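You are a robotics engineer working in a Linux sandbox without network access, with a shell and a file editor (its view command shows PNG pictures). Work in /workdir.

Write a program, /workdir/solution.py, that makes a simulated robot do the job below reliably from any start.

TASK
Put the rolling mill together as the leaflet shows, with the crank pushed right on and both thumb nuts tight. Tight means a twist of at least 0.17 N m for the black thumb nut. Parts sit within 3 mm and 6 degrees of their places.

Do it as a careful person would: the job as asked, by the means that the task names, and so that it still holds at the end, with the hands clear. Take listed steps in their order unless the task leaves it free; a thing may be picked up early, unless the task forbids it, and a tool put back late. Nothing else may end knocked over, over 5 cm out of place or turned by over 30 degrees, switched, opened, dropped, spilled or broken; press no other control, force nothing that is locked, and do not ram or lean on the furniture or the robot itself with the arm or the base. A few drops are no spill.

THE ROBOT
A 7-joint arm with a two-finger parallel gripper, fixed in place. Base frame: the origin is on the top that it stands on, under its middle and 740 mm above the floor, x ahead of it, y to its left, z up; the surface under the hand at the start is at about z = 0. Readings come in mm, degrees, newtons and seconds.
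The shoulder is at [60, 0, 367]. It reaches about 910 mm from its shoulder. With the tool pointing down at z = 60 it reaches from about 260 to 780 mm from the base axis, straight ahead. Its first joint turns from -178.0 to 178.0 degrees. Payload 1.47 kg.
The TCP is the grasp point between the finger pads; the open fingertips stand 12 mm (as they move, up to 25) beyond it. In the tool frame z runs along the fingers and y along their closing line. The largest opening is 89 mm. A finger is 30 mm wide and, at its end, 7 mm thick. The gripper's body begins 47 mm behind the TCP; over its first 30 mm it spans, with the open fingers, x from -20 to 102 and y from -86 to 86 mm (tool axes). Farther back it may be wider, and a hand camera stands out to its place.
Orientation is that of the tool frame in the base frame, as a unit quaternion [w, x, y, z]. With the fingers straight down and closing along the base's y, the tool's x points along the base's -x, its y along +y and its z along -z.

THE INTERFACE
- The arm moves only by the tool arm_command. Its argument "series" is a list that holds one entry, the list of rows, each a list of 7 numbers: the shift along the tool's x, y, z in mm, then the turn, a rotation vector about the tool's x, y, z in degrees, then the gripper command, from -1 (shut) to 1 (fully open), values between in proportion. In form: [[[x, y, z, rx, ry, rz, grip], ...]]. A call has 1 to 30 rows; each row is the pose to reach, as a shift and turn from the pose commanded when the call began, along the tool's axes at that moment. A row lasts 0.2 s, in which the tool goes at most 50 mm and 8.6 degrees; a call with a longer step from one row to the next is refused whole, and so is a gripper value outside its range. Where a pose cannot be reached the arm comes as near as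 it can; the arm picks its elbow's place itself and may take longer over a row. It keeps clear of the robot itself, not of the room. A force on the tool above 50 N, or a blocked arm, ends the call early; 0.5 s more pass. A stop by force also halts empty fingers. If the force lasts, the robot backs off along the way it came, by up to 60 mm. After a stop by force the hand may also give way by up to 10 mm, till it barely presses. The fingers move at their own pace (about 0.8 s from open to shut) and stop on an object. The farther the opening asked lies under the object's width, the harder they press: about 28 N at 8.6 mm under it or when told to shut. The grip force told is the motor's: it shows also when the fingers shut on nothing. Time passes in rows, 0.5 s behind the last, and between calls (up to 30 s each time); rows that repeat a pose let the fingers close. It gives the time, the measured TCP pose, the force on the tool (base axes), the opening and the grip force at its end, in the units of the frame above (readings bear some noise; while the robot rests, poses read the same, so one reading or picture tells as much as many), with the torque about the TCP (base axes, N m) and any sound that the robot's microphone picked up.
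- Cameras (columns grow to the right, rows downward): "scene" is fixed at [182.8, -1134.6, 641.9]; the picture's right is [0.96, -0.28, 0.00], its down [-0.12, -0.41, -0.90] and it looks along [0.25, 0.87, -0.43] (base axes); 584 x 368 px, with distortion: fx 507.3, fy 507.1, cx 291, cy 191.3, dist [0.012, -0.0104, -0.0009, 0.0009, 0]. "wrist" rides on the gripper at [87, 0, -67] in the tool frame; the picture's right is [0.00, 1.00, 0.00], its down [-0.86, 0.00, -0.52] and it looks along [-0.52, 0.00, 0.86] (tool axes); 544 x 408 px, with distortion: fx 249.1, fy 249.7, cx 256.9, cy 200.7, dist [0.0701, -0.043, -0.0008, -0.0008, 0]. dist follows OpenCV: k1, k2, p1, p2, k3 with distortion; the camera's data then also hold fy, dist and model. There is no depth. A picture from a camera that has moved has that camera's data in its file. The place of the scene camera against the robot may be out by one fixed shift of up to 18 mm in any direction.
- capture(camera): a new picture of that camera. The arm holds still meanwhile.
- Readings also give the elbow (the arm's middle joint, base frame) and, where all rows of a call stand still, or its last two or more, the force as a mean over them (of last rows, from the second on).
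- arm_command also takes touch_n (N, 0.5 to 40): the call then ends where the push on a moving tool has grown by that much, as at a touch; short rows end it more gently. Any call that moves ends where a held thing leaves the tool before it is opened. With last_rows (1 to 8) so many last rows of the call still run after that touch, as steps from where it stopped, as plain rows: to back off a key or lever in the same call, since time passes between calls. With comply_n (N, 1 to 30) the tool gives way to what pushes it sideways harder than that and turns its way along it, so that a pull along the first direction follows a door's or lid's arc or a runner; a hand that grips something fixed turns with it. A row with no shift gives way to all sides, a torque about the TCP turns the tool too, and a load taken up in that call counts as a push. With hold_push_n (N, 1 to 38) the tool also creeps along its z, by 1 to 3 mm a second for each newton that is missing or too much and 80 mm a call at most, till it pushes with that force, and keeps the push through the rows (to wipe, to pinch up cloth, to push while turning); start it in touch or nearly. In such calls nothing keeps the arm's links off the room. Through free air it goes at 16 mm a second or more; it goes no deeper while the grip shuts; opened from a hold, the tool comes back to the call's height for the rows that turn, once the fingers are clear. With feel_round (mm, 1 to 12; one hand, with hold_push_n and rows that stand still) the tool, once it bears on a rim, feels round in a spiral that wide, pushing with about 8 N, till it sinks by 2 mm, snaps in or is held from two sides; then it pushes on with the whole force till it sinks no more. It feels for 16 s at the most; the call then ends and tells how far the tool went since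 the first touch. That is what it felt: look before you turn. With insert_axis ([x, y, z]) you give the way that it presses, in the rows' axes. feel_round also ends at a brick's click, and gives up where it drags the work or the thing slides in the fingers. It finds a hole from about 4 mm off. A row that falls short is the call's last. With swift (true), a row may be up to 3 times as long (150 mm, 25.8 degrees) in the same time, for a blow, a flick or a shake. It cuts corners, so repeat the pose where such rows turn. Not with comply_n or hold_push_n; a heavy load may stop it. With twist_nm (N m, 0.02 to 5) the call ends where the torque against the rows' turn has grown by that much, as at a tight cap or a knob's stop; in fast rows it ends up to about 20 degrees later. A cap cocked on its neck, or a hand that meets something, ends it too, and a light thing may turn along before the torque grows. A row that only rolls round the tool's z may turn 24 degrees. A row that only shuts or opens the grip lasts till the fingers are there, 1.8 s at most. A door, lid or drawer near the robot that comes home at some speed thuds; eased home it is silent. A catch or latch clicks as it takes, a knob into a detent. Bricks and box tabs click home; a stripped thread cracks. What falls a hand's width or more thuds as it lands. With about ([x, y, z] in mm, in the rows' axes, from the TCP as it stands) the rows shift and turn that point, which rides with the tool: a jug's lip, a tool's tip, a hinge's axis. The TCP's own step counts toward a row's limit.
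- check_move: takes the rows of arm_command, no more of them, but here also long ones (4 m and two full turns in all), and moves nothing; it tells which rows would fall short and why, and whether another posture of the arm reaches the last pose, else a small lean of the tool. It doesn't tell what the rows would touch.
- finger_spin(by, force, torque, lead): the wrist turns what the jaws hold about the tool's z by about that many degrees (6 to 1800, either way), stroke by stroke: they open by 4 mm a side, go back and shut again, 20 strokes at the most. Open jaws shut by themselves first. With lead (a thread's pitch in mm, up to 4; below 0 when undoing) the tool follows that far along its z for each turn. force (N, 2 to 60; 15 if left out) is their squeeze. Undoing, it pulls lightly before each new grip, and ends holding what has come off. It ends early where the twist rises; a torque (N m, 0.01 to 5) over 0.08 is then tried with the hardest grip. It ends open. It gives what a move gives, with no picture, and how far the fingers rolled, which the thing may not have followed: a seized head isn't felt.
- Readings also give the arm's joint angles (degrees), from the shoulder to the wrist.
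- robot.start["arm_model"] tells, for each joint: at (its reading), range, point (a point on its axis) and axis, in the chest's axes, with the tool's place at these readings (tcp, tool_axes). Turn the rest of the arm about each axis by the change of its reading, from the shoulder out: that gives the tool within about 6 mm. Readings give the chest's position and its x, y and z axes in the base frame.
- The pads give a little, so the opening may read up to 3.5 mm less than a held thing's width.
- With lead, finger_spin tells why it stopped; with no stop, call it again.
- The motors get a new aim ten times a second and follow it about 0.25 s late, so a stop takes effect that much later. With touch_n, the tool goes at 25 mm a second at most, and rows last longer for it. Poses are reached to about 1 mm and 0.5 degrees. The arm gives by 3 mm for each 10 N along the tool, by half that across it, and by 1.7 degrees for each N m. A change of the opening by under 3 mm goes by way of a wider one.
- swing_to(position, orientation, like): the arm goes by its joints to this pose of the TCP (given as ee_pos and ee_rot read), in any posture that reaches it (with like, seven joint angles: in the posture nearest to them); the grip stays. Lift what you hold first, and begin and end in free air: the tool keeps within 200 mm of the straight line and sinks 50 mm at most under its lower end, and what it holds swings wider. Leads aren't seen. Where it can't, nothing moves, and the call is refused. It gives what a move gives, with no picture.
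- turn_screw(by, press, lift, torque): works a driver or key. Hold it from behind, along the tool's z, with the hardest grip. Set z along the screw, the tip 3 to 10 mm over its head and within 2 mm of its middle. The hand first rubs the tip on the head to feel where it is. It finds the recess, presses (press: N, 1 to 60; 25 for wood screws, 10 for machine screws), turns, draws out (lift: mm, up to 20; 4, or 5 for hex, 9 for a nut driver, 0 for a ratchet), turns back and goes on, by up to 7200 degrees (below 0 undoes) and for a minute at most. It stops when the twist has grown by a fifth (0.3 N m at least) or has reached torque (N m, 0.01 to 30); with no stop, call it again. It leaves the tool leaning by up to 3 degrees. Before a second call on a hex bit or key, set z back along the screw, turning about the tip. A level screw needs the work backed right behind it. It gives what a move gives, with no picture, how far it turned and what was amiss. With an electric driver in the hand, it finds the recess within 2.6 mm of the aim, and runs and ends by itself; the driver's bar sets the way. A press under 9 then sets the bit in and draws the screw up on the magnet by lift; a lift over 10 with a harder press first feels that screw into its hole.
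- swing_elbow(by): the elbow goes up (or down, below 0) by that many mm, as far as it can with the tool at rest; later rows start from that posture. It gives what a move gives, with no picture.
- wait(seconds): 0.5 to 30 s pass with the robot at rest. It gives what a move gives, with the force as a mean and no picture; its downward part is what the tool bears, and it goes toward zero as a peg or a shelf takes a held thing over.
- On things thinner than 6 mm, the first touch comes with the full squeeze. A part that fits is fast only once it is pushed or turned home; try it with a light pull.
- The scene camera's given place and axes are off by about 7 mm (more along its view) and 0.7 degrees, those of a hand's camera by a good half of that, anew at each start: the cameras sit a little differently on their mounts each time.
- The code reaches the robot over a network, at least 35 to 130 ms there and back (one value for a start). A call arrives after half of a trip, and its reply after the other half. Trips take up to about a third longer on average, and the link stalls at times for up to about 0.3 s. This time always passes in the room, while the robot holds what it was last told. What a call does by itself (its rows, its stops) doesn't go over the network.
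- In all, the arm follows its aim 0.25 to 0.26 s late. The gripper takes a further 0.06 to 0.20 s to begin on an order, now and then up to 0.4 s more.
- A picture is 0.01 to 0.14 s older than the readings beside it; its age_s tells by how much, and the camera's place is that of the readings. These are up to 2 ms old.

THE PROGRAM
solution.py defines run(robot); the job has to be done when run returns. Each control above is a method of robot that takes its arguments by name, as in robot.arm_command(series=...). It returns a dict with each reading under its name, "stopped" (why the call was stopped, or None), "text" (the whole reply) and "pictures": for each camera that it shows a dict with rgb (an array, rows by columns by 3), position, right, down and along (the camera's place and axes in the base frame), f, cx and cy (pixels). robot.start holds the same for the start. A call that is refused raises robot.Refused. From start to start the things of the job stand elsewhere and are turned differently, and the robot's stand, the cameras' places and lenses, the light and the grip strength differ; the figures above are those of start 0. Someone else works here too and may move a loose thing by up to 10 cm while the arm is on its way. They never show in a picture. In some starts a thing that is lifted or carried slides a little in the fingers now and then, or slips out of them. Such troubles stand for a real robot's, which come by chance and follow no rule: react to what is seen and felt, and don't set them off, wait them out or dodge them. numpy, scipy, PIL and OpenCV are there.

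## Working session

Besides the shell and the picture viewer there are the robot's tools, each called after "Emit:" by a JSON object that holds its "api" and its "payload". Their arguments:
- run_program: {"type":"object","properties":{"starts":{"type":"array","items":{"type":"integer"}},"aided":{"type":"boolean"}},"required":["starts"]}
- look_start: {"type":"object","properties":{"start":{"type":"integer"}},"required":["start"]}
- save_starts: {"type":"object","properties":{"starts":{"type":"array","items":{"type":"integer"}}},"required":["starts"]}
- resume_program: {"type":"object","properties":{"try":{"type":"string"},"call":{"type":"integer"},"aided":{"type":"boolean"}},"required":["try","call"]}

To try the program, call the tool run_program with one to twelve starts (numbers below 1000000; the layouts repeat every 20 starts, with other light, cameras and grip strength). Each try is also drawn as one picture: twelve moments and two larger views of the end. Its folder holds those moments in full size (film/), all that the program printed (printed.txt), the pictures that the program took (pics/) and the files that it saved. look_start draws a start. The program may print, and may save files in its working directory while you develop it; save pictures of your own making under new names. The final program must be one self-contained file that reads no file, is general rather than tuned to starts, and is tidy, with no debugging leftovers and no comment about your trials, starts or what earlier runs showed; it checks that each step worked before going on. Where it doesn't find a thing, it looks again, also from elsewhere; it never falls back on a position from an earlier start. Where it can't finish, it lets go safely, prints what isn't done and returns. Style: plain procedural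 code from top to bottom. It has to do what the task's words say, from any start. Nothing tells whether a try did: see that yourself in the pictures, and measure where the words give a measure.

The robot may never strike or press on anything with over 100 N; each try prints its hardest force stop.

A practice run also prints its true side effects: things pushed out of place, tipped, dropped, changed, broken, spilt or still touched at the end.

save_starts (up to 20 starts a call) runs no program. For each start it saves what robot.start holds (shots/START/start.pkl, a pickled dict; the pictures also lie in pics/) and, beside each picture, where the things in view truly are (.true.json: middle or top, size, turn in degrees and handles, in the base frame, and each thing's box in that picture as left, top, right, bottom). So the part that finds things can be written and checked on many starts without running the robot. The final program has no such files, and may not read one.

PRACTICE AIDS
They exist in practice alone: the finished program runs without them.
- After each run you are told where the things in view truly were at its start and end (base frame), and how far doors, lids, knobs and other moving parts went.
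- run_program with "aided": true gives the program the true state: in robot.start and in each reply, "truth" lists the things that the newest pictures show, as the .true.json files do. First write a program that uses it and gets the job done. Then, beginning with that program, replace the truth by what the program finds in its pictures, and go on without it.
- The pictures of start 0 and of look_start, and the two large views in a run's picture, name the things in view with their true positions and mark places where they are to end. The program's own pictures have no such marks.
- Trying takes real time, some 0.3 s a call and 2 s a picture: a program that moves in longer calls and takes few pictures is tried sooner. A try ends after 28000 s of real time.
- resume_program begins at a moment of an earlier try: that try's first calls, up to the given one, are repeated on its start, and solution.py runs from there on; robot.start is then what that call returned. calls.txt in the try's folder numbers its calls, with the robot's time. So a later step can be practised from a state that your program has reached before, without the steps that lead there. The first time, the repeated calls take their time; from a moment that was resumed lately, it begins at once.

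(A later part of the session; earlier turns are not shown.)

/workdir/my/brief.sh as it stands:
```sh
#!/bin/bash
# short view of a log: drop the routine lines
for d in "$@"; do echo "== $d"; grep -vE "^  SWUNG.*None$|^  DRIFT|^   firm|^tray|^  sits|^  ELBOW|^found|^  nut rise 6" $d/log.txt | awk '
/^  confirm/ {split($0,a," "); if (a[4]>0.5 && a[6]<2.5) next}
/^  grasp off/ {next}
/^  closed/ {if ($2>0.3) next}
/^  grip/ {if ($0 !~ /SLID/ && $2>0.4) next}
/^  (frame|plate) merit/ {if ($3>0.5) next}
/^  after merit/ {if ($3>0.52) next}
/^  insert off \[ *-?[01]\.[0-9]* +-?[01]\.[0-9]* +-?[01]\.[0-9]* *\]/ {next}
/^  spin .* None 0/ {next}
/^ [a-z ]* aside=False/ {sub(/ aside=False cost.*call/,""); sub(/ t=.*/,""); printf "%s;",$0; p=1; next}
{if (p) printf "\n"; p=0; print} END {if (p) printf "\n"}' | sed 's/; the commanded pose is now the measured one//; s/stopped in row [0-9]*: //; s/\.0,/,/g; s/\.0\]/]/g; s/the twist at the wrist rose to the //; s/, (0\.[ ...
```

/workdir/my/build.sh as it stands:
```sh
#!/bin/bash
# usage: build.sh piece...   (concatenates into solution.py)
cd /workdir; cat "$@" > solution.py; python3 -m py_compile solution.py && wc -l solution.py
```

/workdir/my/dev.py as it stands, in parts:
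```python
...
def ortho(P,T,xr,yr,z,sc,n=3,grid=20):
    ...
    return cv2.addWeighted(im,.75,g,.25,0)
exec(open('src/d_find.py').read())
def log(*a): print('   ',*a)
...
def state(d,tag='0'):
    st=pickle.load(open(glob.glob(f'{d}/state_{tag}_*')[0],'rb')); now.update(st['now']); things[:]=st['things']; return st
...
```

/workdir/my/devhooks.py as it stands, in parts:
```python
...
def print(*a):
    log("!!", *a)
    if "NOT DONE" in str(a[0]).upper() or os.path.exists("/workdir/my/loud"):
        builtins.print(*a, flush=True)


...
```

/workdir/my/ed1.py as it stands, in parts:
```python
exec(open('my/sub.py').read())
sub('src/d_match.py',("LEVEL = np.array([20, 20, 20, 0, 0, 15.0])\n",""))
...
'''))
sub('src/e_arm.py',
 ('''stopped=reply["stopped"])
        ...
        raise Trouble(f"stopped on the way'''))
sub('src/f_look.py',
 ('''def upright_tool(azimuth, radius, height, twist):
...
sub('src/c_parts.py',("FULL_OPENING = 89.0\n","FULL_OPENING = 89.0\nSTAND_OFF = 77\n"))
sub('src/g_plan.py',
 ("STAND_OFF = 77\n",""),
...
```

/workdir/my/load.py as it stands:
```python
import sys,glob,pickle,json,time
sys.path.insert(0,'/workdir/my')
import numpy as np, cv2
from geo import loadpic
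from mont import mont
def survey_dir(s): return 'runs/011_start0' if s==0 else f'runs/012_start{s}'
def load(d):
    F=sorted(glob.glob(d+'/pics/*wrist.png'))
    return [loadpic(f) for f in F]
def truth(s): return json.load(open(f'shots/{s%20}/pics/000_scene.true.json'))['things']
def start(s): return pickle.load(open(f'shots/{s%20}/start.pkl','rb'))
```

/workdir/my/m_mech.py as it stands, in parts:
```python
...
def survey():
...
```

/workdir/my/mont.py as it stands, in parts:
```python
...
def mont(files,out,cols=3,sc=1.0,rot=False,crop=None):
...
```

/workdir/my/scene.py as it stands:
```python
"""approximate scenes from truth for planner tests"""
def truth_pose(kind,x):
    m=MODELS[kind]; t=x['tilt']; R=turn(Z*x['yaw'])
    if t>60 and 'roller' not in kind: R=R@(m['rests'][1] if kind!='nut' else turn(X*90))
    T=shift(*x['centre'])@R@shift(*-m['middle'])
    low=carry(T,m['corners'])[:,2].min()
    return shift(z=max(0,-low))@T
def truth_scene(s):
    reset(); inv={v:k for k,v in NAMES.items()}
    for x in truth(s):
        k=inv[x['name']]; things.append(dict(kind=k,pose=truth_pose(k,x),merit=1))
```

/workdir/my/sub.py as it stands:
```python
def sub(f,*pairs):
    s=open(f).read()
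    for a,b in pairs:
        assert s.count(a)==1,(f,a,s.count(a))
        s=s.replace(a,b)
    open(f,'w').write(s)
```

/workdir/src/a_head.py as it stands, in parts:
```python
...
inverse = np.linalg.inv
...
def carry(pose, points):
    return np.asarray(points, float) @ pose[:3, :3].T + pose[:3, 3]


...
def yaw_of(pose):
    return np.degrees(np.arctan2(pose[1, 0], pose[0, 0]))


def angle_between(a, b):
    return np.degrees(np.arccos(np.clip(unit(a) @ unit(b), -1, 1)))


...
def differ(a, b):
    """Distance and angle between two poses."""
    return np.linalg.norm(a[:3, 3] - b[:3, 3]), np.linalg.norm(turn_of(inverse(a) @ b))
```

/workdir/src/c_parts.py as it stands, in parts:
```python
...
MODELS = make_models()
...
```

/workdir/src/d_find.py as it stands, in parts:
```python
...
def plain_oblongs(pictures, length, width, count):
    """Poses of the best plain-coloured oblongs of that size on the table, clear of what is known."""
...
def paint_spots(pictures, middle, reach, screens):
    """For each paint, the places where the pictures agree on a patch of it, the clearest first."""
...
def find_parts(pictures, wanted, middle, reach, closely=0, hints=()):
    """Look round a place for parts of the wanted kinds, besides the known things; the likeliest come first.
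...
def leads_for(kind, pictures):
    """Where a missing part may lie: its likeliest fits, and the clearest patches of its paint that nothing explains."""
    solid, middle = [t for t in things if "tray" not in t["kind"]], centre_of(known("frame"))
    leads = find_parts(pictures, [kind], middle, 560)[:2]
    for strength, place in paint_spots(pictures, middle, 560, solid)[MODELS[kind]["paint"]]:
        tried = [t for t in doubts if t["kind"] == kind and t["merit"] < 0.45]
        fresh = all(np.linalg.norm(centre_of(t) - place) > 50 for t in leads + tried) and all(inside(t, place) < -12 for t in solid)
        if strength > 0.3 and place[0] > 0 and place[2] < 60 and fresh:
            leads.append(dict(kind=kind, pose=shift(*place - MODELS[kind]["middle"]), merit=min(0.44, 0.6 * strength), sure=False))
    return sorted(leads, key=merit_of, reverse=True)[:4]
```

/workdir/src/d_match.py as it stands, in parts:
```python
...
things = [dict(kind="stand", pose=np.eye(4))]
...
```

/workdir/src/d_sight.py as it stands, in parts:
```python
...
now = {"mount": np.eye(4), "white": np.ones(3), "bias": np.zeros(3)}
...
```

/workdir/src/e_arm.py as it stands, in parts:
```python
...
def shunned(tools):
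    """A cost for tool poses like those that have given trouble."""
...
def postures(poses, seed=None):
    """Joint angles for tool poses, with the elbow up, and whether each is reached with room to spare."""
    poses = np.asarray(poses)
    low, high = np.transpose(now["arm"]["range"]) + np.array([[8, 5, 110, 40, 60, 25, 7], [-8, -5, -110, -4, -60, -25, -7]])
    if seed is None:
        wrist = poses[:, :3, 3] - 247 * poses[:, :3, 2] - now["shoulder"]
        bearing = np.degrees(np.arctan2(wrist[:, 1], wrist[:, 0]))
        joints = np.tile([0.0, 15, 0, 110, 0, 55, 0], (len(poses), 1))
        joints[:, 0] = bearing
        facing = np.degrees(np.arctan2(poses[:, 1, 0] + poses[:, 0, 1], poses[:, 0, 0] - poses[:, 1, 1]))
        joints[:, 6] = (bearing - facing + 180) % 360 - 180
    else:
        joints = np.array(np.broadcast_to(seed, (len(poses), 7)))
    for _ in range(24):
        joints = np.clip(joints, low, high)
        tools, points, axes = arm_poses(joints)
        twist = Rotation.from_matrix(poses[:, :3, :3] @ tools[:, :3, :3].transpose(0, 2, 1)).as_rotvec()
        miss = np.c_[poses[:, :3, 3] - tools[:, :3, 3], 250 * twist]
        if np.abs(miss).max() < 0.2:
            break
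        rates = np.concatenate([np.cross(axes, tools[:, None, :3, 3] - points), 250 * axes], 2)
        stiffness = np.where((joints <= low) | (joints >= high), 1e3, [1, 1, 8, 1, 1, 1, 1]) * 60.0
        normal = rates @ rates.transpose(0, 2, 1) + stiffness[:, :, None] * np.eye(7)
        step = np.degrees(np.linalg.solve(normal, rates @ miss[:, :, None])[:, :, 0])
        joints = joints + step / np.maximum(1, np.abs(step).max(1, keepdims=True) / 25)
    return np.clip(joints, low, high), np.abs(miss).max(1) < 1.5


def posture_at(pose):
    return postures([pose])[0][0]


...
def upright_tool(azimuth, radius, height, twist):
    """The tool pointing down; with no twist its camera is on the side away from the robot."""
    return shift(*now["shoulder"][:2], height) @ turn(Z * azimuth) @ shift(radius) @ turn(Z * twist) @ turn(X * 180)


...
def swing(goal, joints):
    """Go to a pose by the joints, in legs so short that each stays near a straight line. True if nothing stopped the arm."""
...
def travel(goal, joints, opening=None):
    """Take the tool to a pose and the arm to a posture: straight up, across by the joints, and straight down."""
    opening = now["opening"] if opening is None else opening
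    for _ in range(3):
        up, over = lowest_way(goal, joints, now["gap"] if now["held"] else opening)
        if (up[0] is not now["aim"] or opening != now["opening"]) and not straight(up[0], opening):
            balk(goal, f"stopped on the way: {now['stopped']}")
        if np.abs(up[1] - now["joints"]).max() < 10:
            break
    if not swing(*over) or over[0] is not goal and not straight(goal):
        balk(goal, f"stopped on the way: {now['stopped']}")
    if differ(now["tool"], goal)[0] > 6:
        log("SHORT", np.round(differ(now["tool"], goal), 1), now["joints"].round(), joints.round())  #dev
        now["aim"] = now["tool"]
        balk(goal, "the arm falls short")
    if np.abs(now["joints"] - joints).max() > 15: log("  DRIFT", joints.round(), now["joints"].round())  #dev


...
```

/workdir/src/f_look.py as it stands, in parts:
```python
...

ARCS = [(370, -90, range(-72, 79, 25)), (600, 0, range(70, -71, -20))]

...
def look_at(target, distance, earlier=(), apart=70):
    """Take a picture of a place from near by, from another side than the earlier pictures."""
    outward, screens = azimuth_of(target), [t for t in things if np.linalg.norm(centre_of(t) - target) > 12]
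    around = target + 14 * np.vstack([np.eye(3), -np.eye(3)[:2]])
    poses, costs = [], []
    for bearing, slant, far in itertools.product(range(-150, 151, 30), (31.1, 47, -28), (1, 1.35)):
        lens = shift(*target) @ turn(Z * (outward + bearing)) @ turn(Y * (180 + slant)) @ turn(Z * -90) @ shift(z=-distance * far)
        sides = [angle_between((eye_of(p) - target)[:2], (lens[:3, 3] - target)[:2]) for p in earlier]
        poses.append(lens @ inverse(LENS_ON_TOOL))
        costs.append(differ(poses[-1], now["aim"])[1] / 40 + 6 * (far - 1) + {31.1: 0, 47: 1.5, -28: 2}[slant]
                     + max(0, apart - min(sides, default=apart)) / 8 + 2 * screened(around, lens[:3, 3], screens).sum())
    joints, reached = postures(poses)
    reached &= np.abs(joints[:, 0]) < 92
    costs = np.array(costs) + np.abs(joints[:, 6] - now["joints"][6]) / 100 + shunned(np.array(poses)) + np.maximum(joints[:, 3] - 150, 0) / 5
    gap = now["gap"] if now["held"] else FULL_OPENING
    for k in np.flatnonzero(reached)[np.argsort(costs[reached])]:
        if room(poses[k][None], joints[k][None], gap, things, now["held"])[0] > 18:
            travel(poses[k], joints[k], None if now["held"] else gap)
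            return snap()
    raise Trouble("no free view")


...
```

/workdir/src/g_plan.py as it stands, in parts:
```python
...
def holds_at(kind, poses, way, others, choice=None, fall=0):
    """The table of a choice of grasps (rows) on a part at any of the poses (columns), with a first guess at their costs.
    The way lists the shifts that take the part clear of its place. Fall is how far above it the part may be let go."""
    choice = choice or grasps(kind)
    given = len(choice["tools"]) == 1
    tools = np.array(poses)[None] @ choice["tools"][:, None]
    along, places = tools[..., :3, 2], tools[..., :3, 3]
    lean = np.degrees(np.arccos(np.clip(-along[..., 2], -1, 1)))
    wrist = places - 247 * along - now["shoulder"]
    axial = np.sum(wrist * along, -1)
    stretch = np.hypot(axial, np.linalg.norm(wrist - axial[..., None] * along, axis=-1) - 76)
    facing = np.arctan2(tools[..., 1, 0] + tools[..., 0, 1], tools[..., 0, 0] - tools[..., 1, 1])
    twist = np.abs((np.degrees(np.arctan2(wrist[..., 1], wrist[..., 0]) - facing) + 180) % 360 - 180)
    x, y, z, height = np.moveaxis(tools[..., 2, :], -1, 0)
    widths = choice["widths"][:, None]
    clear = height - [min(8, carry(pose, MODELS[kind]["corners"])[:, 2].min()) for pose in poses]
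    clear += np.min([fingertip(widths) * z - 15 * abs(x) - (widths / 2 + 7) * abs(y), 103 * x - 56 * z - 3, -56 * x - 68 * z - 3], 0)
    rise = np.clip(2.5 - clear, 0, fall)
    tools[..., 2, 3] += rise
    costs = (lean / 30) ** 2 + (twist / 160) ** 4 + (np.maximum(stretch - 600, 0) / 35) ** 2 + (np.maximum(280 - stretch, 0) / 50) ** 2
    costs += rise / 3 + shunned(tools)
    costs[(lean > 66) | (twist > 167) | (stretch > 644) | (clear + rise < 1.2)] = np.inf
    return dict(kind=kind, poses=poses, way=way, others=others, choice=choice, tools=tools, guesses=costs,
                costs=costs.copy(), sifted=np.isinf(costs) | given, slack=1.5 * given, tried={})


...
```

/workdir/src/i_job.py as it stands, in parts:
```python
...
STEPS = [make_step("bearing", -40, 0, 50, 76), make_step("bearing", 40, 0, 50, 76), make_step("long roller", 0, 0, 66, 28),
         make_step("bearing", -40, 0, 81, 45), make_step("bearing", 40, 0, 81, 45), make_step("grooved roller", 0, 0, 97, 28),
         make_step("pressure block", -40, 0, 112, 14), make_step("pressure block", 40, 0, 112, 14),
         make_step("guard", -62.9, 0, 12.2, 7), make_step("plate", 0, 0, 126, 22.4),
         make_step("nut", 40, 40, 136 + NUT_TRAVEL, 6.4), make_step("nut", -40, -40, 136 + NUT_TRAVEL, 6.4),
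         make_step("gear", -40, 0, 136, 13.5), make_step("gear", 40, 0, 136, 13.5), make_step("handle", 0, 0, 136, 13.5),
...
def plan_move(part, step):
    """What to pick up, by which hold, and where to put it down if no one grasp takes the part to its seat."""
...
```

```bash
cd /workdir && export OMP_NUM_THREADS=1 OPENBLAS_NUM_THREADS=1 && cat > my/ed8.py <<'EOF'
exec(open('my/sub.py').read())
sub('src/e_arm.py',('[8, 5, 110, 40, 60, 25, 7]','[8, 5, 110, 29, 60, 25, 7]'),
('''    if differ(now["tool"], goal)[0] > 6:
''','''    if differ(now["tool"], goal)[0] > 4:
        log("LATE", np.round(differ(now["tool"], goal), 1), now["joints"].round(), joints.round())  #dev
        swing(goal, joints)
    if differ(now["tool"], goal)[0] > 6:
'''))
sub('src/f_look.py',('(600, 0, range(70, -71, -20))','(580, 90, range(80, -71, -15))'),
('''    costs = np.array(costs) + np.abs(joints[:, 6] - now["joints"][6]) / 100 + shunned(np.array(poses)) + np.maximum(joints[:, 3] - 150, 0) / 5
''','''    costs = np.array(costs) + np.abs(joints[:, 6] - now["joints"][6]) / 100 + shunned(np.array(poses))
    costs += np.maximum(np.abs(joints[:, 3] - 100) - 50, 0) / 5
'''))
sub('src/g_plan.py',('costs += rise / 3 + shunned(tools)','costs += rise / 3 + shunned(tools) + 4 * np.maximum(stretch - 644, 0)'),('stretch > 644) |','stretch > 649) |'))
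sub('src/d_find.py',('leads = find_parts(pictures, [kind], middle, 560)[:2]','leads = find_parts(pictures, [kind], middle, 620)[:2]'),('paint_spots(pictures, middle, 560, solid)','paint_spots(pictures, middle, 620, solid)'))
EOF
python3 my/ed8.py && cat > my/w9.py <<'EOF'
exec(open('my/dev.py').read())
st=state('runs/026_start41','stuck'); part=things[-1]
p,h,a=plan_move(part,STEPS[11]); t=h['pose']@inverse(h['grip']); print(h['cost'],bool(a),angle_between(t[:3,2],-Z),h['back_posture'].round(),posture_at(t).round(),h['grip'][:3,3].round(1))
for az in (80,-70): print(postures([upright_tool(az,580,322,90)]))
EOF
python3 my/w9.py; time python3 my/mc.py 1 30 all runs/022_start* 2>&1 | tail -20; my/build.sh $(cat my/pieces) my/devhooks.py
```

```text
24.064574004131625 True 61.914872668862856 [  -1.   72.   30.   65.  111.   11. -151.] [ 12. 100.  43.  26.  40.   9. -93.] [-21.1  -0.   27.1]
(array([[ 8.00000788e+01,  2.15480216e+01, -4.22233017e-04,
         8.96680914e+01,  2.91597570e-04,  6.87752206e+01,
        -9.00024616e+01]]), array([ True]))
(array([[-6.99999212e+01,  2.15480216e+01, -4.22233032e-04,
         8.96680914e+01,  2.91597576e-04,  6.87752206e+01,
        -9.00024616e+01]]), array([ True]))
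OK   _start2 guard 4 [416.  99.  22.] r=370 ['t90 c32 l0 up0', 't0 c7 l40 up0', 'in c1 l0'] 7s
OK   _start8 pressure block 1 [261.  15.  20.] r=201 ['t90 c43 l10 up0', 't0 c14 l60 up9', 'in c3 l0'] 5s
OK   _start7 bearing 2 [416. -77.  25.] r=365 ['t20 c12 l10 up0', 'in c1 l10'] 21s
OK   _start8 bearing 3 [ 308. -157.   24.] r=294 ['t100 c42 l20 up0', 't0 c13 l40 up3', 'in c1 l10'] 8s
OK   _start1 plate 1 [587. 209.  20.] r=567 ['t90 c37 l42 up0', 't90 c44 l20 up0', 'in c6 l50'] 26s
OK   _start8 guard 2 [529. 117.   9.] r=483 ['t90 c34 l0 up0', 't0 c10 l40 up0', 'in c1 l0'] 5s
FAIL _start8 long roller 0 [153.  39.  16.] r=101 ['STUCK'] 6s
OK   _start7 bearing 3 [ 573. -136.   16.] r=531 ['t100 c42 l20 up0', 't100 c36 l10 up0', 't0 c10 l40 up0', 'in c1 l0'] 15s
OK   _start7 bearing 3 [ 573. -196.   24.] r=549 ['t100 c42 l20 up0', 't100 c36 l10 up0', 't0 c10 l40 up0', 'in c1 l0'] 11s
OK   _start8 crank 2 [810. 299.  13.] r=808 ['R t96 c39 l30 up0', 't0 c10 l46 up0', 'in c11 l41'] 12s
OK   _start2 bearing 3 [669.  59.  16.] r=612 ['t100 c42 l20 up0', 't0 c10 l40 up0', 'in c1 l0'] 7s
{'bear0': '1/1', 'bear1': '1/1', 'bear2': '4/4', 'bear3': '4/4', 'cran2': '1/1', 'cran3': '2/2', 'gear0': '2/2', 'guar0': '1/1', 'guar2': '1/1', 'guar4': '1/1', 'long0': '4/5', 'nut3': '1/1', 'plat0': '1/1', 'plat1': '1/1', 'pres0': '2/2', 'pres1': '1/1', 'pres2': '1/1'}
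1994 solution.py
real	3m1.319s
user	3m0.335s
sys	0m0.936s
```

Emit:
{"api": "run_program", "payload": {"starts": [48,49,52,53,54,55,60]}}

```text
start 48: the program ran to its end; ended at 956 s after 409 calls; force stops 0; side effects: none; picture: runs/028_start48/film.png
truly, at the start (base frame, mm): rolling mill frame middle [408.0, 129.0, 74.0], turned -154.0 degrees; bronze bearing block middle [318.0, -208.0, 24.0], turned 144.0 degrees; bronze bearing block middle [355.0, -174.0, 24.0], turned -46.0 degrees; bronze bearing block middle [415.0, -220.0, 16.0], turned -124.0 degrees; bronze bearing block middle [249.0, -180.0, 24.0], turned 46.0 degrees; long shaft roller middle [219.0, -30.0, 28.0], turned 45.0 degrees; steel pressure block middle [466.0, -144.0, 11.0], turned -104.0 degrees; grooved roller middle [255.0, -86.0, 28.0], turned 45.0 degrees; steel pressure block middle [250.0, -253.0, 14.0], turned -127.0 degrees; yellow gear guard middle [591.0, 87.0, 54.0], turned -139.0 degrees; mill top plate middle [523.0, -33.0, 12.0], turned -91.0 degrees; brass adjusting gear middle [622.0, 182.0, 21.0], turned 45.0 degrees; brass adjusting gear middle [681.0, 243.0, 21.0], turned 45.0 degrees; red adjusting handle middle [801.0, 260.0, 34.0], turned -117.0 degrees; rolling mill crank middle [746.0, 353.0, 37.0], turned -17.0 degrees; black thumb nut middle [736.0, 94.0, 8.0], turned 169.0 degrees
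truly, at the end (base frame, mm): rolling mill frame middle [408.0, 129.0, 74.0], turned -154.0 degrees; bronze bearing block middle [359.0, 105.0, 97.0], turned -154.0 degrees; bronze bearing block middle [359.0, 106.0, 66.0], turned -154.0 degrees; long shaft roller middle [387.0, 120.0, 66.0], turned -154.0 degrees; grooved roller middle [400.0, 125.0, 97.0], turned -154.0 degrees; steel pressure block middle [431.0, 139.0, 118.0], turned -154.0 degrees; yellow gear guard middle [451.0, 149.0, 66.0], turned -154.0 degrees; mill top plate middle [395.0, 123.0, 138.0], turned 26.0 degrees; brass adjusting gear middle [359.0, 105.0, 141.0], turned -4.0 degrees; brass adjusting gear middle [431.0, 140.0, 141.0], turned 56.0 degrees; red adjusting handle middle [395.0, 124.0, 162.0], turned 26.0 degrees; black thumb nut middle [376.0, 69.0, 143.0], turned 141.0 degrees; black thumb nut middle [413.0, 176.0, 143.0], turned -2.0 degrees; rolling mill leaflet middle [279.0, 293.0, 133.0], turned 48.0 degrees; roller board middle [283.0, -106.0, 15.0], turned 45.0 degrees

start 49: the program ran to its end; ended at 2012 s after 1068 calls; force stops 0; side effects: none; picture: runs/028_start49/film.png
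truly, at the start (base frame, mm): rolling mill frame middle [467.0, 97.0, 74.0], turned -94.0 degrees; bronze bearing block middle [428.0, -273.0, 16.0], turned 62.0 degrees; bronze bearing block middle [219.0, -249.0, 20.0], turned -67.0 degrees; bronze bearing block middle [564.0, -72.0, 16.0], turned -125.0 degrees; bronze bearing block middle [304.0, -322.0, 22.0], turned -102.0 degrees; long shaft roller middle [254.0, -66.0, 28.0], turned 45.0 degrees; steel pressure block middle [386.0, -148.0, 14.0], turned 45.0 degrees; grooved roller middle [290.0, -122.0, 28.0], turned 45.0 degrees; steel pressure block middle [366.0, -25.0, 14.0], turned 16.0 degrees; yellow gear guard middle [473.0, -132.0, 62.0], turned 118.0 degrees; mill top plate middle [684.0, 361.0, 20.0], turned 169.0 degrees; brass adjusting gear middle [661.0, 145.0, 21.0], turned 45.0 degrees; brass adjusting gear middle [721.0, 205.0, 21.0], turned 45.0 degrees; red adjusting handle middle [583.0, 5.0, 26.0], turned -161.0 degrees; rolling mill crank middle [758.0, 273.0, 37.0], turned -153.0 degrees; black thumb nut middle [837.0, 121.0, 8.0], turned -105.0 degrees
truly, at the end (base frame, mm): rolling mill frame middle [467.0, 97.0, 74.0], turned -94.0 degrees; bronze bearing block middle [469.0, 123.0, 66.0], turned 86.0 degrees; bronze bearing block middle [469.0, 122.0, 97.0], turned -94.0 degrees; bronze bearing block middle [463.0, 42.0, 66.0], turned -94.0 degrees; bronze bearing block middle [463.0, 42.0, 97.0], turned -94.0 degrees; long shaft roller middle [466.0, 73.0, 66.0], turned -94.0 degrees; steel pressure block middle [469.0, 122.0, 118.0], turned 86.0 degrees; grooved roller middle [467.0, 88.0, 97.0], turned -94.0 degrees; steel pressure block middle [463.0, 42.0, 118.0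], turned 86.0 degrees; yellow gear guard middle [470.0, 145.0, 66.0], turned -94.0 degrees; mill top plate middle [467.0, 83.0, 138.0], turned 86.0 degrees; brass adjusting gear middle [470.0, 123.0, 141.0], turned 117.0 degrees; brass adjusting gear middle [464.0, 44.0, 141.0], turned -3.0 degrees; red adjusting handle middle [467.0, 84.0, 162.0], turned -93.0 degrees; rolling mill crank middle [779.0, 213.0, 21.0], turned -157.0 degrees; black thumb nut middle [503.0, 40.0, 143.0], turned -150.0 degrees
Not done: crank (the crank couldn't be fitted)

start 52: the program ran to its end; ended at 943 s after 433 calls; force stops 0; side effects: none; picture: runs/028_start52/film.png
truly, at the start (base frame, mm): rolling mill frame middle [256.0, 412.0, 74.0], turned 84.0 degrees; bronze bearing block middle [440.0, 142.0, 24.0], turned -5.0 degrees; bronze bearing block middle [489.0, 213.0, 20.0], turned 103.0 degrees; bronze bearing block middle [434.0, 323.0, 16.0], turned 11.0 degrees; bronze bearing block middle [201.0, 296.0, 16.0], turned -52.0 degrees; long shaft roller middle [226.0, 133.0, 28.0], turned 90.0 degrees; steel pressure block middle [376.0, 108.0, 14.0], turned 159.0 degrees; grooved roller middle [291.0, 119.0, 28.0], turned 90.0 degrees; steel pressure block middle [507.0, 24.0, 6.0], turned -11.0 degrees; yellow gear guard middle [368.0, -78.0, 54.0], turned 171.0 degrees; mill top plate middle [416.0, 478.0, 16.0], turned 86.0 degrees; brass adjusting gear middle [360.0, 575.0, 21.0], turned 88.0 degrees; brass adjusting gear middle [363.0, 660.0, 21.0], turned 88.0 degrees; red adjusting handle middle [483.0, 629.0, 26.0], turned -28.0 degrees; rolling mill crank middle [272.0, 788.0, 37.0], turned 84.0 degrees; black thumb nut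 middle [300.0, 541.0, 16.0], turned 72.0 degrees
truly, at the end (base frame, mm): rolling mill frame middle [256.0, 412.0, 74.0], turned 84.0 degrees; bronze bearing block middle [262.0, 467.0, 66.0], turned -96.0 degrees; steel pressure block middle [254.0, 386.0, 118.0], turned 84.0 degrees; yellow gear guard middle [251.0, 364.0, 66.0], turned 84.0 degrees; mill top plate middle [258.0, 426.0, 138.0], turned 83.0 degrees; brass adjusting gear middle [359.0, 575.0, 21.0], turned 88.0 degrees; brass adjusting gear middle [253.0, 387.0, 141.0], turned -141.0 degrees; red adjusting handle middle [483.0, 629.0, 26.0], turned -28.0 degrees; rolling mill crank middle [272.0, 788.0, 37.0], turned 84.0 degrees; black thumb nut middle [222.0, 471.0, 143.0], turned 120.0 degrees; black thumb nut middle [293.0, 382.0, 143.0], turned -111.0 degrees
Not done: gear, handle, crank (the gear couldn't be fitted)

start 53: the program ran to its end; ended at 907 s after 397 calls; force stops 0; side effects: none; picture: runs/028_start53/film.png
truly, at the start (base frame, mm): rolling mill frame middle [481.0, 45.0, 74.0], turned 21.0 degrees; bronze bearing block middle [417.0, -83.0, 24.0], turned -21.0 degrees; bronze bearing block middle [446.0, -201.0, 24.0], turned 111.0 degrees; bronze bearing block middle [273.0, -326.0, 12.0], turned -118.0 degrees; bronze bearing block middle [400.0, -156.0, 24.0], turned 42.0 degrees; long shaft roller middle [280.0, -96.0, 28.0], turned 46.0 degrees; steel pressure block middle [499.0, -272.0, 6.0], turned 117.0 degrees; grooved roller middle [317.0, -152.0, 28.0], turned 46.0 degrees; steel pressure block middle [667.0, -33.0, 6.0], turned -117.0 degrees; yellow gear guard middle [565.0, -72.0, 54.0], turned -68.0 degrees; mill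 top plate middle [662.0, 354.0, 19.0], turned 148.0 degrees; brass adjusting gear middle [697.0, 110.0, 21.0], turned 45.0 degrees; brass adjusting gear middle [757.0, 170.0, 21.0], turned 45.0 degrees; red adjusting handle middle [626.0, 149.0, 42.0], turned -21.0 degrees; rolling mill crank middle [773.0, 242.0, 37.0], turned 138.0 degrees; black thumb nut middle [694.0, -92.0, 8.0], turned 111.0 degrees
truly, at the end (base frame, mm): rolling mill frame middle [481.0, 45.0, 74.0], turned 21.0 degrees; bronze bearing block middle [532.0, 64.0, 66.0], turned 21.0 degrees; bronze bearing block middle [533.0, 64.0, 97.0], turned -159.0 degrees; long shaft roller middle [503.0, 53.0, 66.0], turned 20.0 degrees; grooved roller middle [491.0, 48.0, 97.0], turned 21.0 degrees; yellow gear guard middle [437.0, 28.0, 66.0], turned 21.0 degrees; mill top plate middle [496.0, 50.0, 138.0], turned -159.0 degrees; brass adjusting gear middle [460.0, 35.0, 141.0], turned 21.0 degrees; brass adjusting gear middle [534.0, 64.0, 141.0], turned -9.0 degrees; red adjusting handle middle [497.0, 50.0, 162.0], turned 21.0 degrees; rolling mill crank middle [567.0, 76.0, 47.0], turned 20.0 degrees; black thumb nut middle [519.0, 101.0, 143.0], turned 72.0 degrees; black thumb nut middle [472.0, -2.0, 143.0], turned -136.0 degrees; rolling mill leaflet middle [370.0, 256.0, 133.0], turned 46.0 degrees

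start 54: the program ran to its end; ended at 1197 s after 602 calls; force stops 3, the hardest at 50 N; side effects: none; picture: runs/028_start54/film.png
truly, at the start (base frame, mm): rolling mill frame middle [254.0, 395.0, 74.0], turned -154.0 degrees; bronze bearing block middle [433.0, -59.0, 12.0], turned 114.0 degrees; bronze bearing block middle [321.0, 249.0, 21.0], turned -155.0 degrees; bronze bearing block middle [432.0, 395.0, 16.0], turned 106.0 degrees; bronze bearing block middle [501.0, 107.0, 16.0], turned 104.0 degrees; long shaft roller middle [218.0, 121.0, 28.0], turned 88.0 degrees; steel pressure block middle [384.0, 300.0, 6.0], turned 104.0 degrees; grooved roller middle [283.0, 104.0, 28.0], turned 88.0 degrees; steel pressure block middle [453.0, 470.0, 6.0], turned 14.0 degrees; yellow gear guard middle [375.0, 127.0, 62.0], turned -174.0 degrees; mill top plate middle [247.0, 587.0, 28.0], turned 117.0 degrees; brass adjusting gear middle [365.0, 570.0, 21.0], turned 90.0 degrees; brass adjusting gear middle [365.0, 655.0, 21.0], turned 90.0 degrees; red adjusting handle middle [140.0, 646.0, 26.0], turned 86.0 degrees; rolling mill crank middle [216.0, 735.0, 37.0], turned 120.0 degrees; black thumb nut middle [488.0, 541.0, 8.0], turned 101.0 degrees
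truly, at the end (base frame, mm): rolling mill frame middle [254.0, 396.0, 74.0], turned -154.0 degrees; bronze bearing block middle [276.0, 407.0, 97.0], turned -154.0 degrees; bronze bearing block middle [204.0, 371.0, 97.0], turned -154.0 degrees; bronze bearing block middle [205.0, 371.0, 66.0], turned -154.0 degrees; long shaft roller middle [235.0, 385.0, 66.0], turned -154.0 degrees; grooved roller middle [245.0, 392.0, 97.0], turned -154.0 degrees; steel pressure block middle [204.0, 371.0, 118.0], turned 26.0 degrees; yellow gear guard middle [296.0, 417.0, 66.0], turned -154.0 degrees; mill top plate middle [240.0, 390.0, 138.0], turned 26.0 degrees; brass adjusting gear middle [276.0, 408.0, 141.0], turned 11.0 degrees; brass adjusting gear middle [365.0, 655.0, 21.0], turned 90.0 degrees; red adjusting handle middle [140.0, 646.0, 26.0], turned 86.0 degrees; rolling mill crank middle [216.0, 735.0, 37.0], turned 120.0 degrees; black thumb nut middle [222.0, 336.0, 143.0], turned 82.0 degrees; black thumb nut middle [258.0, 443.0, 143.0], turned 54.0 degrees
Not done: gear, handle, crank (the gear couldn't be fitted)

start 55: the program ran to its end; ended at 1060 s after 472 calls; force stops 0; side effects: none; picture: runs/028_start55/film.png
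truly, at the start (base frame, mm): rolling mill frame middle [475.0, 105.0, 74.0], turned -67.0 degrees; bronze bearing block middle [459.0, -51.0, 16.0], turned 14.0 degrees; bronze bearing block middle [235.0, -276.0, 21.0], turned -67.0 degrees; bronze bearing block middle [197.0, -202.0, 24.0], turned 111.0 degrees; bronze bearing block middle [607.0, 49.0, 16.0], turned -63.0 degrees; long shaft roller middle [239.0, -70.0, 28.0], turned 45.0 degrees; steel pressure block middle [307.0, -338.0, 13.0], turned 139.0 degrees; grooved roller middle [275.0, -126.0, 28.0], turned 45.0 degrees; steel pressure block middle [349.0, 54.0, 6.0], turned 105.0 degrees; yellow gear guard middle [557.0, -128.0, 54.0], turned -41.0 degrees; mill top plate middle [651.0, 309.0, 27.0], turned -69.0 degrees; brass adjusting gear middle [689.0, 153.0, 21.0], turned 51.0 degrees; brass adjusting gear middle [743.0, 219.0, 21.0], turned 51.0 degrees; red adjusting handle middle [752.0, 26.0, 26.0], turned -74.0 degrees; rolling mill crank middle [792.0, 292.0, 37.0], turned 24.0 degrees; black thumb nut middle [782.0, 88.0, 10.0], turned -120.0 degrees
truly, at the end (base frame, mm): rolling mill frame middle [475.0, 105.0, 74.0], turned -67.0 degrees; bronze bearing block middle [495.0, 55.0, 66.0], turned 113.0 degrees; bronze bearing block middle [496.0, 54.0, 97.0], turned 113.0 degrees; bronze bearing block middle [465.0, 128.0, 97.0], turned -67.0 degrees; bronze bearing block middle [465.0, 128.0, 66.0], turned -67.0 degrees; long shaft roller middle [484.0, 83.0, 66.0], turned -68.0 degrees; grooved roller middle [479.0, 96.0, 97.0], turned -67.0 degrees; yellow gear guard middle [456.0, 149.0, 66.0], turned -67.0 degrees; mill top plate middle [480.0, 91.0, 138.0], turned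 -68.0 degrees; brass adjusting gear middle [466.0, 128.0, 141.0], turned 83.0 degrees; brass adjusting gear middle [496.0, 53.0, 141.0], turned 83.0 degrees; red adjusting handle middle [481.0, 90.0, 162.0], turned -67.0 degrees; rolling mill crank middle [510.0, 21.0, 47.0], turned -67.0 degrees; black thumb nut middle [428.0, 112.0, 143.0], turned -16.0 degrees; black thumb nut middle [533.0, 70.0, 143.0], turned -38.0 degrees; rolling mill leaflet middle [299.0, 235.0, 133.0], turned 41.0 degrees

start 60: the program ran to its end; ended at 1508 s after 732 calls; force stops 0; side effects: none; picture: runs/028_start60/film.png
truly, at the start (base frame, mm): rolling mill frame middle [527.0, 38.0, 74.0], turned 48.0 degrees; bronze bearing block middle [308.0, -263.0, 24.0], turned -111.0 degrees; bronze bearing block middle [267.0, -351.0, 16.0], turned -9.0 degrees; bronze bearing block middle [424.0, 161.0, 16.0], turned -18.0 degrees; bronze bearing block middle [425.0, -71.0, 24.0], turned -41.0 degrees; long shaft roller middle [243.0, -50.0, 28.0], turned 46.0 degrees; steel pressure block middle [381.0, -180.0, 14.0], turned -39.0 degrees; grooved roller middle [280.0, -105.0, 28.0], turned 46.0 degrees; steel pressure block middle [336.0, 26.0, 14.0], turned 155.0 degrees; yellow gear guard middle [412.0, 77.0, 9.0], turned -15.0 degrees; mill top plate middle [525.0, 234.0, 26.0], turned 135.0 degrees; brass adjusting gear middle [646.0, 136.0, 21.0], turned 45.0 degrees; brass adjusting gear middle [706.0, 196.0, 21.0], turned 45.0 degrees; red adjusting handle middle [763.0, 405.0, 12.0], turned 142.0 degrees; rolling mill crank middle [768.0, 258.0, 37.0], turned 21.0 degrees; black thumb nut middle [638.0, -5.0, 8.0], turned -97.0 degrees
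truly, at the end (base frame, mm): rolling mill frame middle [527.0, 38.0, 74.0], turned 48.0 degrees; long shaft roller middle [542.0, 55.0, 66.0], turned 49.0 degrees; steel pressure block middle [510.0, 20.0, 118.0], turned 48.0 degrees; yellow gear guard middle [496.0, 3.0, 66.0], turned 48.0 degrees; mill top plate middle [537.0, 49.0, 138.0], turned -132.0 degrees; brass adjusting gear middle [564.0, 79.0, 141.0], turned 34.0 degrees; brass adjusting gear middle [511.0, 20.0, 141.0], turned 4.0 degrees; red adjusting handle middle [538.0, 50.0, 162.0], turned 48.0 degrees; rolling mill crank middle [587.0, 107.0, 47.0], turned 49.0 degrees; black thumb nut middle [540.0, -7.0, 143.0], turned -85.0 degrees; black thumb nut middle [534.0, 106.0, 143.0], turned 100.0 degrees; rolling mill leaflet middle [307.0, 255.0, 133.0], turned 43.0 degrees; roller board middle [308.0, -124.0, 15.0], turned 46.0 degrees; gear board middle [677.0, 224.0, 40.0], turned 45.0 degrees
```

```bash
cd /workdir; sort -k2 -n my/mem.txt | tail -2; awk '{s+=$3} END {print s/NR}' my/mem.txt; for s in 52 54; do my/brief.sh runs/028_start$s | cut -c1-190 | uniq | head -60; done
```

```text
12:38:06 1890 0.28
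12:35:06 1891 0.68
1.13543
== runs/028_start52
frame [256.9 426.3] 83.7 merit 0.79 easel 0.77 mount [ 1.6 -0.   2. ] [ 0.13 -0.27 -0.01] white [0.98 1.   1.  ]
 bearing 34; bearing 51; long roller 70; bearing 88;
  look 3 bearing [488. 213.  20.] [('', 0.66, [488, 213, 19], 15)]
 bearing 112; grooved roller 128; pressure block 147; pressure block 165; guard 182;
  tap 0.0 0.0 7.0
  tap -0.4 0.2 6.8
  tap 0.1 -0.4 7.1
  tap 0.5 0.4 7.1
  tap -1.0 -0.1 7.3
  tap 0.9 -0.4 0.3
  look 3 plate [415. 478.  16.] [('', 0.86, [415, 478, 16], 5)]
 plate 215; nut 231;
  spin 562.8 [ 0.4 -0.3  6.4] 1.0 2 torque asked for 0
  nut rise 0.5 merit 0.80 tight True
 nut 260;
  spin 755.0 [0.4 0.4 5. ] 21.0 2 torque asked for 0
  nut rise 0.4 merit 0.83 tight True
  leads gear []
  leads gear [(0.67, [360, 658, 24], 0)]
  look 3 gear [360. 658.  24.] [('', 0.78, [361, 661, 21], 0)]
 gear 335;
  look 3 gear [252. 387. 141.] [('', 0.72, [252, 387, 141], 0)]
  leads gear []
!! Not done: gear, handle, crank (the gear couldn't be fitted)
== runs/028_start54
frame [239.7 388.6] -154.1 merit 0.67 easel 0.51 mount [ 7.   0.5 -4.9] [ 0.6  -0.11 -0.02] white [1.02 1.   0.96]
 bearing 34; bearing 51; long roller 69;
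  confirm flat=True merit 0.56 moved 2.5 [2.5 0.5] tilt 2
  closed 0.30 [-0.7  0.  -0. ] 0.0
  grip 0.34 drop 0  
  insert off [-0.1  0.8 -4.5] True force [ 1.3 -0.7  2.4] gap 29.8
  look 3 bearing [433. -59.  12.] [('', 0.71, [433, -60, 12], 91)]
 bearing aside=True cost 8.5 lean 41 call 94 t=164
  put down short -1.2 True force [-0.1  0.6  0.2] tilt 0
 bearing 109;
  grip 0.62 drop 4 [0.41 0.42 0.43 0.51 0.62 0.6  0.42 0.39 0.39 0.34 0.36] SLID
  look 3 bearing [314. 251.  16.] [('', 0.71, [320, 248, 21], 17)]
 bearing 132;
!! bearing: it slipped in the fingers or out of them
  look 6 bearing [321. 252.  25.] [('', 0.68, [321, 248, 20], 21)]
  look 3 bearing [321. 248.  20.] [('', 0.69, [320, 248, 22], 21)]
 bearing 157;
  look 3 grooved roller [282. 104.  28.] [('', 0.52, [282, 104, 28], 3)]
 grooved roller 182; pressure block 199; pressure block 216;
!! pressure block: it slipped in the fingers or out of them
  look 6 pressure block [454. 461.  25.] [('gear', 0.61, [365, 569, 21], 2), ('gear', 0.59, [365, 654, 21], 1), ('', 0.55, [454, 470, 5], 1)]
  look 3 pressure block [454. 470.   5.] [('', 0.59, [454, 471, 6], 1), ('', 0.35, [452, 471, 21], 109), ('', 0.28, [364, 533, 27], 119)]
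 pressure block 240; guard 256;
  confirm flat=True merit 0.14 moved 3.9 [3.9 0.5] tilt 0
!! guard: it doesn't lie as it seemed to
  look 3 guard [374. 127.  62.] [('', 0.78, [441, 134, 17], 90), ('', 0.45, [468, 137, 17], 90), ('', 0.31, [437, 119, 31], 82)]
  look 3 guard [441. 134.  17.] [('', 0.8, [441, 133, 16], 89), ('', 0.51, [443, 152, 47], 87), ('', 0.42, [441, 140, 32], 88)]
 guard aside=True cost 6.3 lean 39 call 269 t=446
  confirm flat=True merit 0.78 moved 2.7 [2.7 1.5] tilt 90
  grip 0.66 drop 4 [0.36 0.55 0.65 0.65 0.66 0.65 0.58 0.56 0.59 0.58 0.59] SLID
  TURNED 0.81 3
!! guard: it has turned in the fingers
  put down short 0.8 True force [ 0.5 -0.6  0.7] tilt 0
  look 3 guard [402. 276.  55.] [('', 0.68, [402, 276, 54], 1), ('', 0.18, [382, 278, 20], 89)]
 guard 295;
!! guard: it slipped in the fingers or out of them
  look 6 guard [400. 283.  25.] [('', 0.76, [316, 267, 22], 90)]
  look 3 guard [316. 267.  22.] [('', 0.72, [316, 267, 22], 90), ('', 0.54, [300, 266, 22], 90), ('', 0.36, [285, 263, 56], 177)]
 guard aside=True cost 9.4 lean 30 call 319 t=528
!! guard: the fingers met something
  look 3 guard [315. 266.  22.] [('', 0.82, [315, 266, 21], 90), ('', 0.32, [344, 258, 57], 169)]
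 guard aside=True cost 13.6 lean 30 call 332 t=546
!! guard: the fingers met something
  look 3 guard [316. 266.  22.] [('', 0.82, [315, 266, 21], 90), ('', 0.26, [348, 267, 53], 178)]
 guard aside=True cost 17.6 lean 30 call 345 t=563
!! guard: the fingers met something
  look 3 guard [315. 267.  22.] [('', 0.84, [315, 266, 21], 90)]
 guard aside=True cost 21.4 lean 30 call 358 t=579
  TURNED 0.72 5
!! guard: it has turned in the fingers
  put down short 1.6 True force [-0.2 -0.2  0.3] tilt 0
  look 3 guard [417. 181.  64.] [('', 0.77, [421, 183, 61], 0), ('', 0.45, [393, 167, 30], 89)]
 guard 382;
  tap 0.0 0.0 6.8
  tap -0.4 0.2 -0.3
 plate 400;
  grip 0.25 drop 2 [0.19 0.22 0.25 0.21 0.18 0.19 0.17 0.16 0.19 0.15 0.11] SLID
!! plate: it doesn't sit in the fingers as it did
  grip 0.21 drop 0  
```

```bash
cd /workdir && my/brief.sh runs/028_start54 | cut -c1-190 | uniq | tail -n +61; grep -E "^found|^tray" runs/028_start5[24]/log.txt | cut -c1-330
```

```text
  TURNED 0.44 10
!! plate: it has turned in the fingers
  grip 0.40 drop 0  
  put down short 0.8 True force [-0.2  0.4 -5.2] tilt 0
  look 3 plate [399. 173.  21.] [('', 0.81, [400, 173, 19], 0)]
 plate 426; nut 442;
  nut rise 5.1 merit 0.81 tight False
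  spin 882.7 [-0.9 -0.8  8.9] 248.0 4 torque asked for 0
  nut rise -0.4 merit 0.78 tight True
 nut 471;
  spin 1066.5 [-0.1 -0.1  7.2] 11.0 2 torque asked for 0
  nut rise 0.8 merit 0.72 tight True
  look 3 gear [365. 569.  21.] [('', 0.65, [365, 569, 21], 1), ('', 0.58, [365, 654, 21], 1)]
 gear 505;
  leads gear [(0.28, [297, 381, 117], 4)]
  look 3 gear [297. 381. 117.] []
  leads gear []
!! Not done: gear, handle, crank (the gear couldn't be fitted)
runs/028_start52/log.txt:tray 0 roller tray [0.32 0.69 0.2  0.54]
runs/028_start52/log.txt:tray 0 gear tray [0.31 0.37 0.26 0.34]
runs/028_start52/log.txt:tray 1 roller tray [0.08 0.24 0.11 0.17]
runs/028_start52/log.txt:tray 1 gear tray [0.17 0.33 0.14 0.21]
runs/028_start52/log.txt:found ease 0.77 roll 0.69 gear 0.33 nut 0.88 nut 0.86 pres 0.81 guar 0.81 bear 0.74 bear 0.73 cran 0.71 bear 0.70 pres 0.69 long 0.69 groo 0.64 hand 0.54 plat 0.84? bear 0.76?
runs/028_start54/log.txt:tray 0 roller tray [0.16 0.44 0.19 0.58]
runs/028_start54/log.txt:tray 0 gear tray [0.14 0.29 0.16 0.33]
runs/028_start54/log.txt:tray 1 roller tray [0.18 0.21 0.18 0.19]
runs/028_start54/log.txt:tray 1 gear tray [0.15 0.23 0.17 0.17]
runs/028_start54/log.txt:found ease 0.51 roll 0.58 gear 0.23 nut 0.80 pres 0.77 nut 0.75 plat 0.74 bear 0.69 guar 0.66 bear 0.65 pres 0.59 hand 0.57 long 0.56 bear 0.59? groo 0.56? cran 0.48? bear 0.41?
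```

```bash
cd /workdir && my/brief.sh runs/028_start49 | cut -c1-170 | uniq | awk '/crank/{p=1} p' | head -70
```

```text
 crank 539;
  confirm flat=True merit 0.12 moved 6.8 [6.8 2.6] tilt 0
!! crank: it doesn't lie as it seemed to
  look 3 crank [759. 272.  37.] []
  look 6 crank [759. 272.  25.] [('', 0.41, [780, 212, 21], 108)]
  look 3 crank [780. 212.  21.] [('', 0.32, [763, 230, 41], 21)]
  leads crank [(0.36, [484, 297, 50], 0)]
  look 3 crank [484. 297.  50.] [('', 0.38, [500, 290, 44], 15)]
  look 3 crank [500. 290.  44.] [('', 0.36, [467, 263, 40], 16), ('', 0.32, [441, 233, 41], 16)]
  look 3 crank [467. 263.  40.] [('', 0.28, [469, 264, 40], 16)]
  look 3 crank [667. 289.  35.] [('', 0.26, [665, 329, 22], 73)]
  look 3 crank [ 160. -139.   28.] []
  look 3 crank [692. 365.  12.] [('', 0.29, [667, 292, 41], 2)]
  leads crank [(0.48, [1038, 187, 32], 86), (0.43, [1050, 198, 37], 3)]
!! crank: no free view
  leads crank [(0.24, [667, 288, 35], 7), (0.19, [424, 229, 50], 0)]
  look 3 crank [667. 288.  35.] []
  look 3 crank [740. 321.  12.] []
  look 3 crank [ 484. -155.   12.] [('', 0.25, [576, -274, 24], 92)]
  look 3 crank [424. 229.  50.] []
  leads crank [(0.36, [767, 231, 35], 13)]
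LATE [4.6 0.5] [  27.   61.   -3.   59.  -14.   55. -105.] [  26.   62.   -2.   57.  -16.   56. -105.]
  look 3 crank [767. 231.  35.] []
  look 3 crank [509. 136.  14.] [('', 0.22, [503, 156, 32], 88)]
LATE [4.  0.3] [-46.  15.  -1. 141.   1.  24. -58.] [-47.  15.  -0. 141.  -0.  25. -58.]
  look 3 crank [ 328. -307.   12.] []
  look 3 crank [320.  37.  28.] []
  leads crank [(0.23, [662, 315, 42], 117)]
LATE [5.  0.1] [27. 58.  0. 58.  0. 63. 30.] [27. 58. -0. 59. -0. 63. 29.]
  look 3 crank [662. 315.  42.] [('', 0.29, [672, 288, 34], 92)]
  look 3 crank [704.  33.  12.] []
  leads crank [(0.47, [1004, 198, 75], 11), (0.19, [268, -31, 12], 0)]
  look 3 crank [1004.  198.   75.] []
  look 6 crank [1004.  198.   25.] [('', 0.36, [1151, 157, 59], 23), ('', 0.32, [1130, 142, 30], 22)]
!! crank: no free view
  leads crank [(0.26, [490, 99, 155], 69)]
  look 3 crank [490.  99. 155.] [('', 0.38, [428, 182, 129], 91), ('', 0.38, [448, 194, 131], 97), ('', 0.28, [471, 179, 151], 1)]
  look 3 crank [428. 182. 129.] []
  leads crank [(0.59, [1086, 185, 33], 29), (0.53, [1049, 186, 22], 86)]
!! crank: no free view
  leads crank []
  leads crank [(0.37, [419, 88, 60], 83)]
  look 3 crank [419.  88.  60.] []
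  look 3 crank [1012.  202.   68.] []
!! crank: no free view
  leads crank [(0.25, [166, -141, 21], 95)]
  look 3 crank [ 166. -141.   21.] []
  leads crank [(0.36, [1050, 175, 48], 173)]
!! crank: no free view
  leads crank []
  leads crank [(0.4, [1021, 189, 45], 81)]
  look 3 crank [1021.  189.   45.] []
!! crank: no free view
  leads crank []
  leads crank [(0.3, [1057, 189, 16], 89)]
!! crank: no free view
  leads crank []
  leads crank [(0.48, [1038, 195, 43], 36)]
!! crank: no free view
!! Not done: crank (the crank couldn't be fitted)
```

```bash
cd /workdir && export OMP_NUM_THREADS=1 OPENBLAS_NUM_THREADS=1 && ls -la runs/028_start52/survey.pkl; grep -h "^found" runs/02[5-8]_*/log.txt | cut -c1-40 | tr '\n' ';'; cat > my/w9.py <<'EOF'
exec(open('my/dev.py').read())
ims=[]
for d in ('runs/028_start52','runs/028_start54'):
    v=pickle.load(open(d+'/survey.pkl','rb')); P=v['pictures']; things[:]=v['things']; st=pickle.load(open(glob.glob(d+'/state_0_*')[0],'rb')); now.update(st['now'])
    now['mount']=v['mount']; now['white']=v['white']
    im=ortho(P,np.eye(4),(-50,750),(-200,900),8,0.6,grid=100).copy()
    for t in things[1:]:
        c=carry(t['pose'],MODELS[t['kind']]['corners']); h=cv2.convexHull(((c[:,:2]-(-50,900))*(0.6,-0.6)).astype(np.int32)); cv2.polylines(im,[h],True,(0,0,255),1)
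    keep=things[:]; things[:]=[t for t in things if 'tray' not in t['kind']]
    print([(p[:2,3].round(),yaw_of(p)) for p in plain_oblongs(P[:12],276,250,3)],[(t['kind'],t['pose'][:2,3].round(),round(yaw_of(t['pose']))) for t in keep])
    ims.append(im)
mont(ims,'my/t.png',2)
EOF
python3 my/w9.py
```

```text
-rw-r--r-- 1 agent agent 14213322 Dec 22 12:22 runs/028_start52/survey.pkl
found ease 0.70 roll 0.61 gear 0.56 nut ;found ease 0.66 roll 0.61 gear 0.65 nut ;found ease 0.75 roll 0.64 gear 0.59 nut ;found ease 0.77 roll 0.63 gear 0.60 nut ;found ease 0.71 roll 0.66 gear 0.62 nut ;found ease 0.72 roll 0.59 gear 0.47 nut ;found ease 0.74 roll 0.67 gear 0.60 nut ;found ease 0.72 roll 0.67 gear 0.61 nut ;found ease 0.64 roll 0.67 gear 0.58 nut ;found ease 0.70 roll 0.68 gear 0.65 nut ;found ease 0.72 roll 0.66 gear 0.67 nut ;found ease 0.74 roll 0.67 gear 0.62 nut ;found ease 0.73 roll 0.64 gear 0.65 nut ;found ease 0.77 roll 0.59 gear 0.65 nut ;found ease 0.77 roll 0.69 gear 0.33 nut ;found ease 0.78 roll 0.66 gear 0.64 nut ;found ease 0.51 roll 0.58 gear 0.23 nut ;found ease 0.71 roll 0.68 gear 0.70 nut ;found ease 0.76 roll 0.64 gear 0.61 nut ;[(array([328., 124.]), np.float64(0.0)), (array([320., 620.]), np.float64(0.0)), (array([-160.,  412.]), np.float64(69.0))] [('stand', array([0., 0.]), 0), ('frame', array([257., 426.]), 84), ('easel', array([110., 457.]), 96), ('roller tray', array([324., 125.]), 90), ('gear tray', array([320., 611.]), 88)]
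[(array([320., 108.]), np.float64(177.0)), (array([320., 620.]), np.float64(0.0)), (array([-136.,  388.]), np.float64(89.99999999999999))] [('stand', array([0., 0.]), 0), ('frame', array([240., 389.]), -154), ('easel', array([167., 391.]), 102), ('roller tray', array([316., 109.]), 88), ('gear tray', array([324., 622.]), 90)]
```

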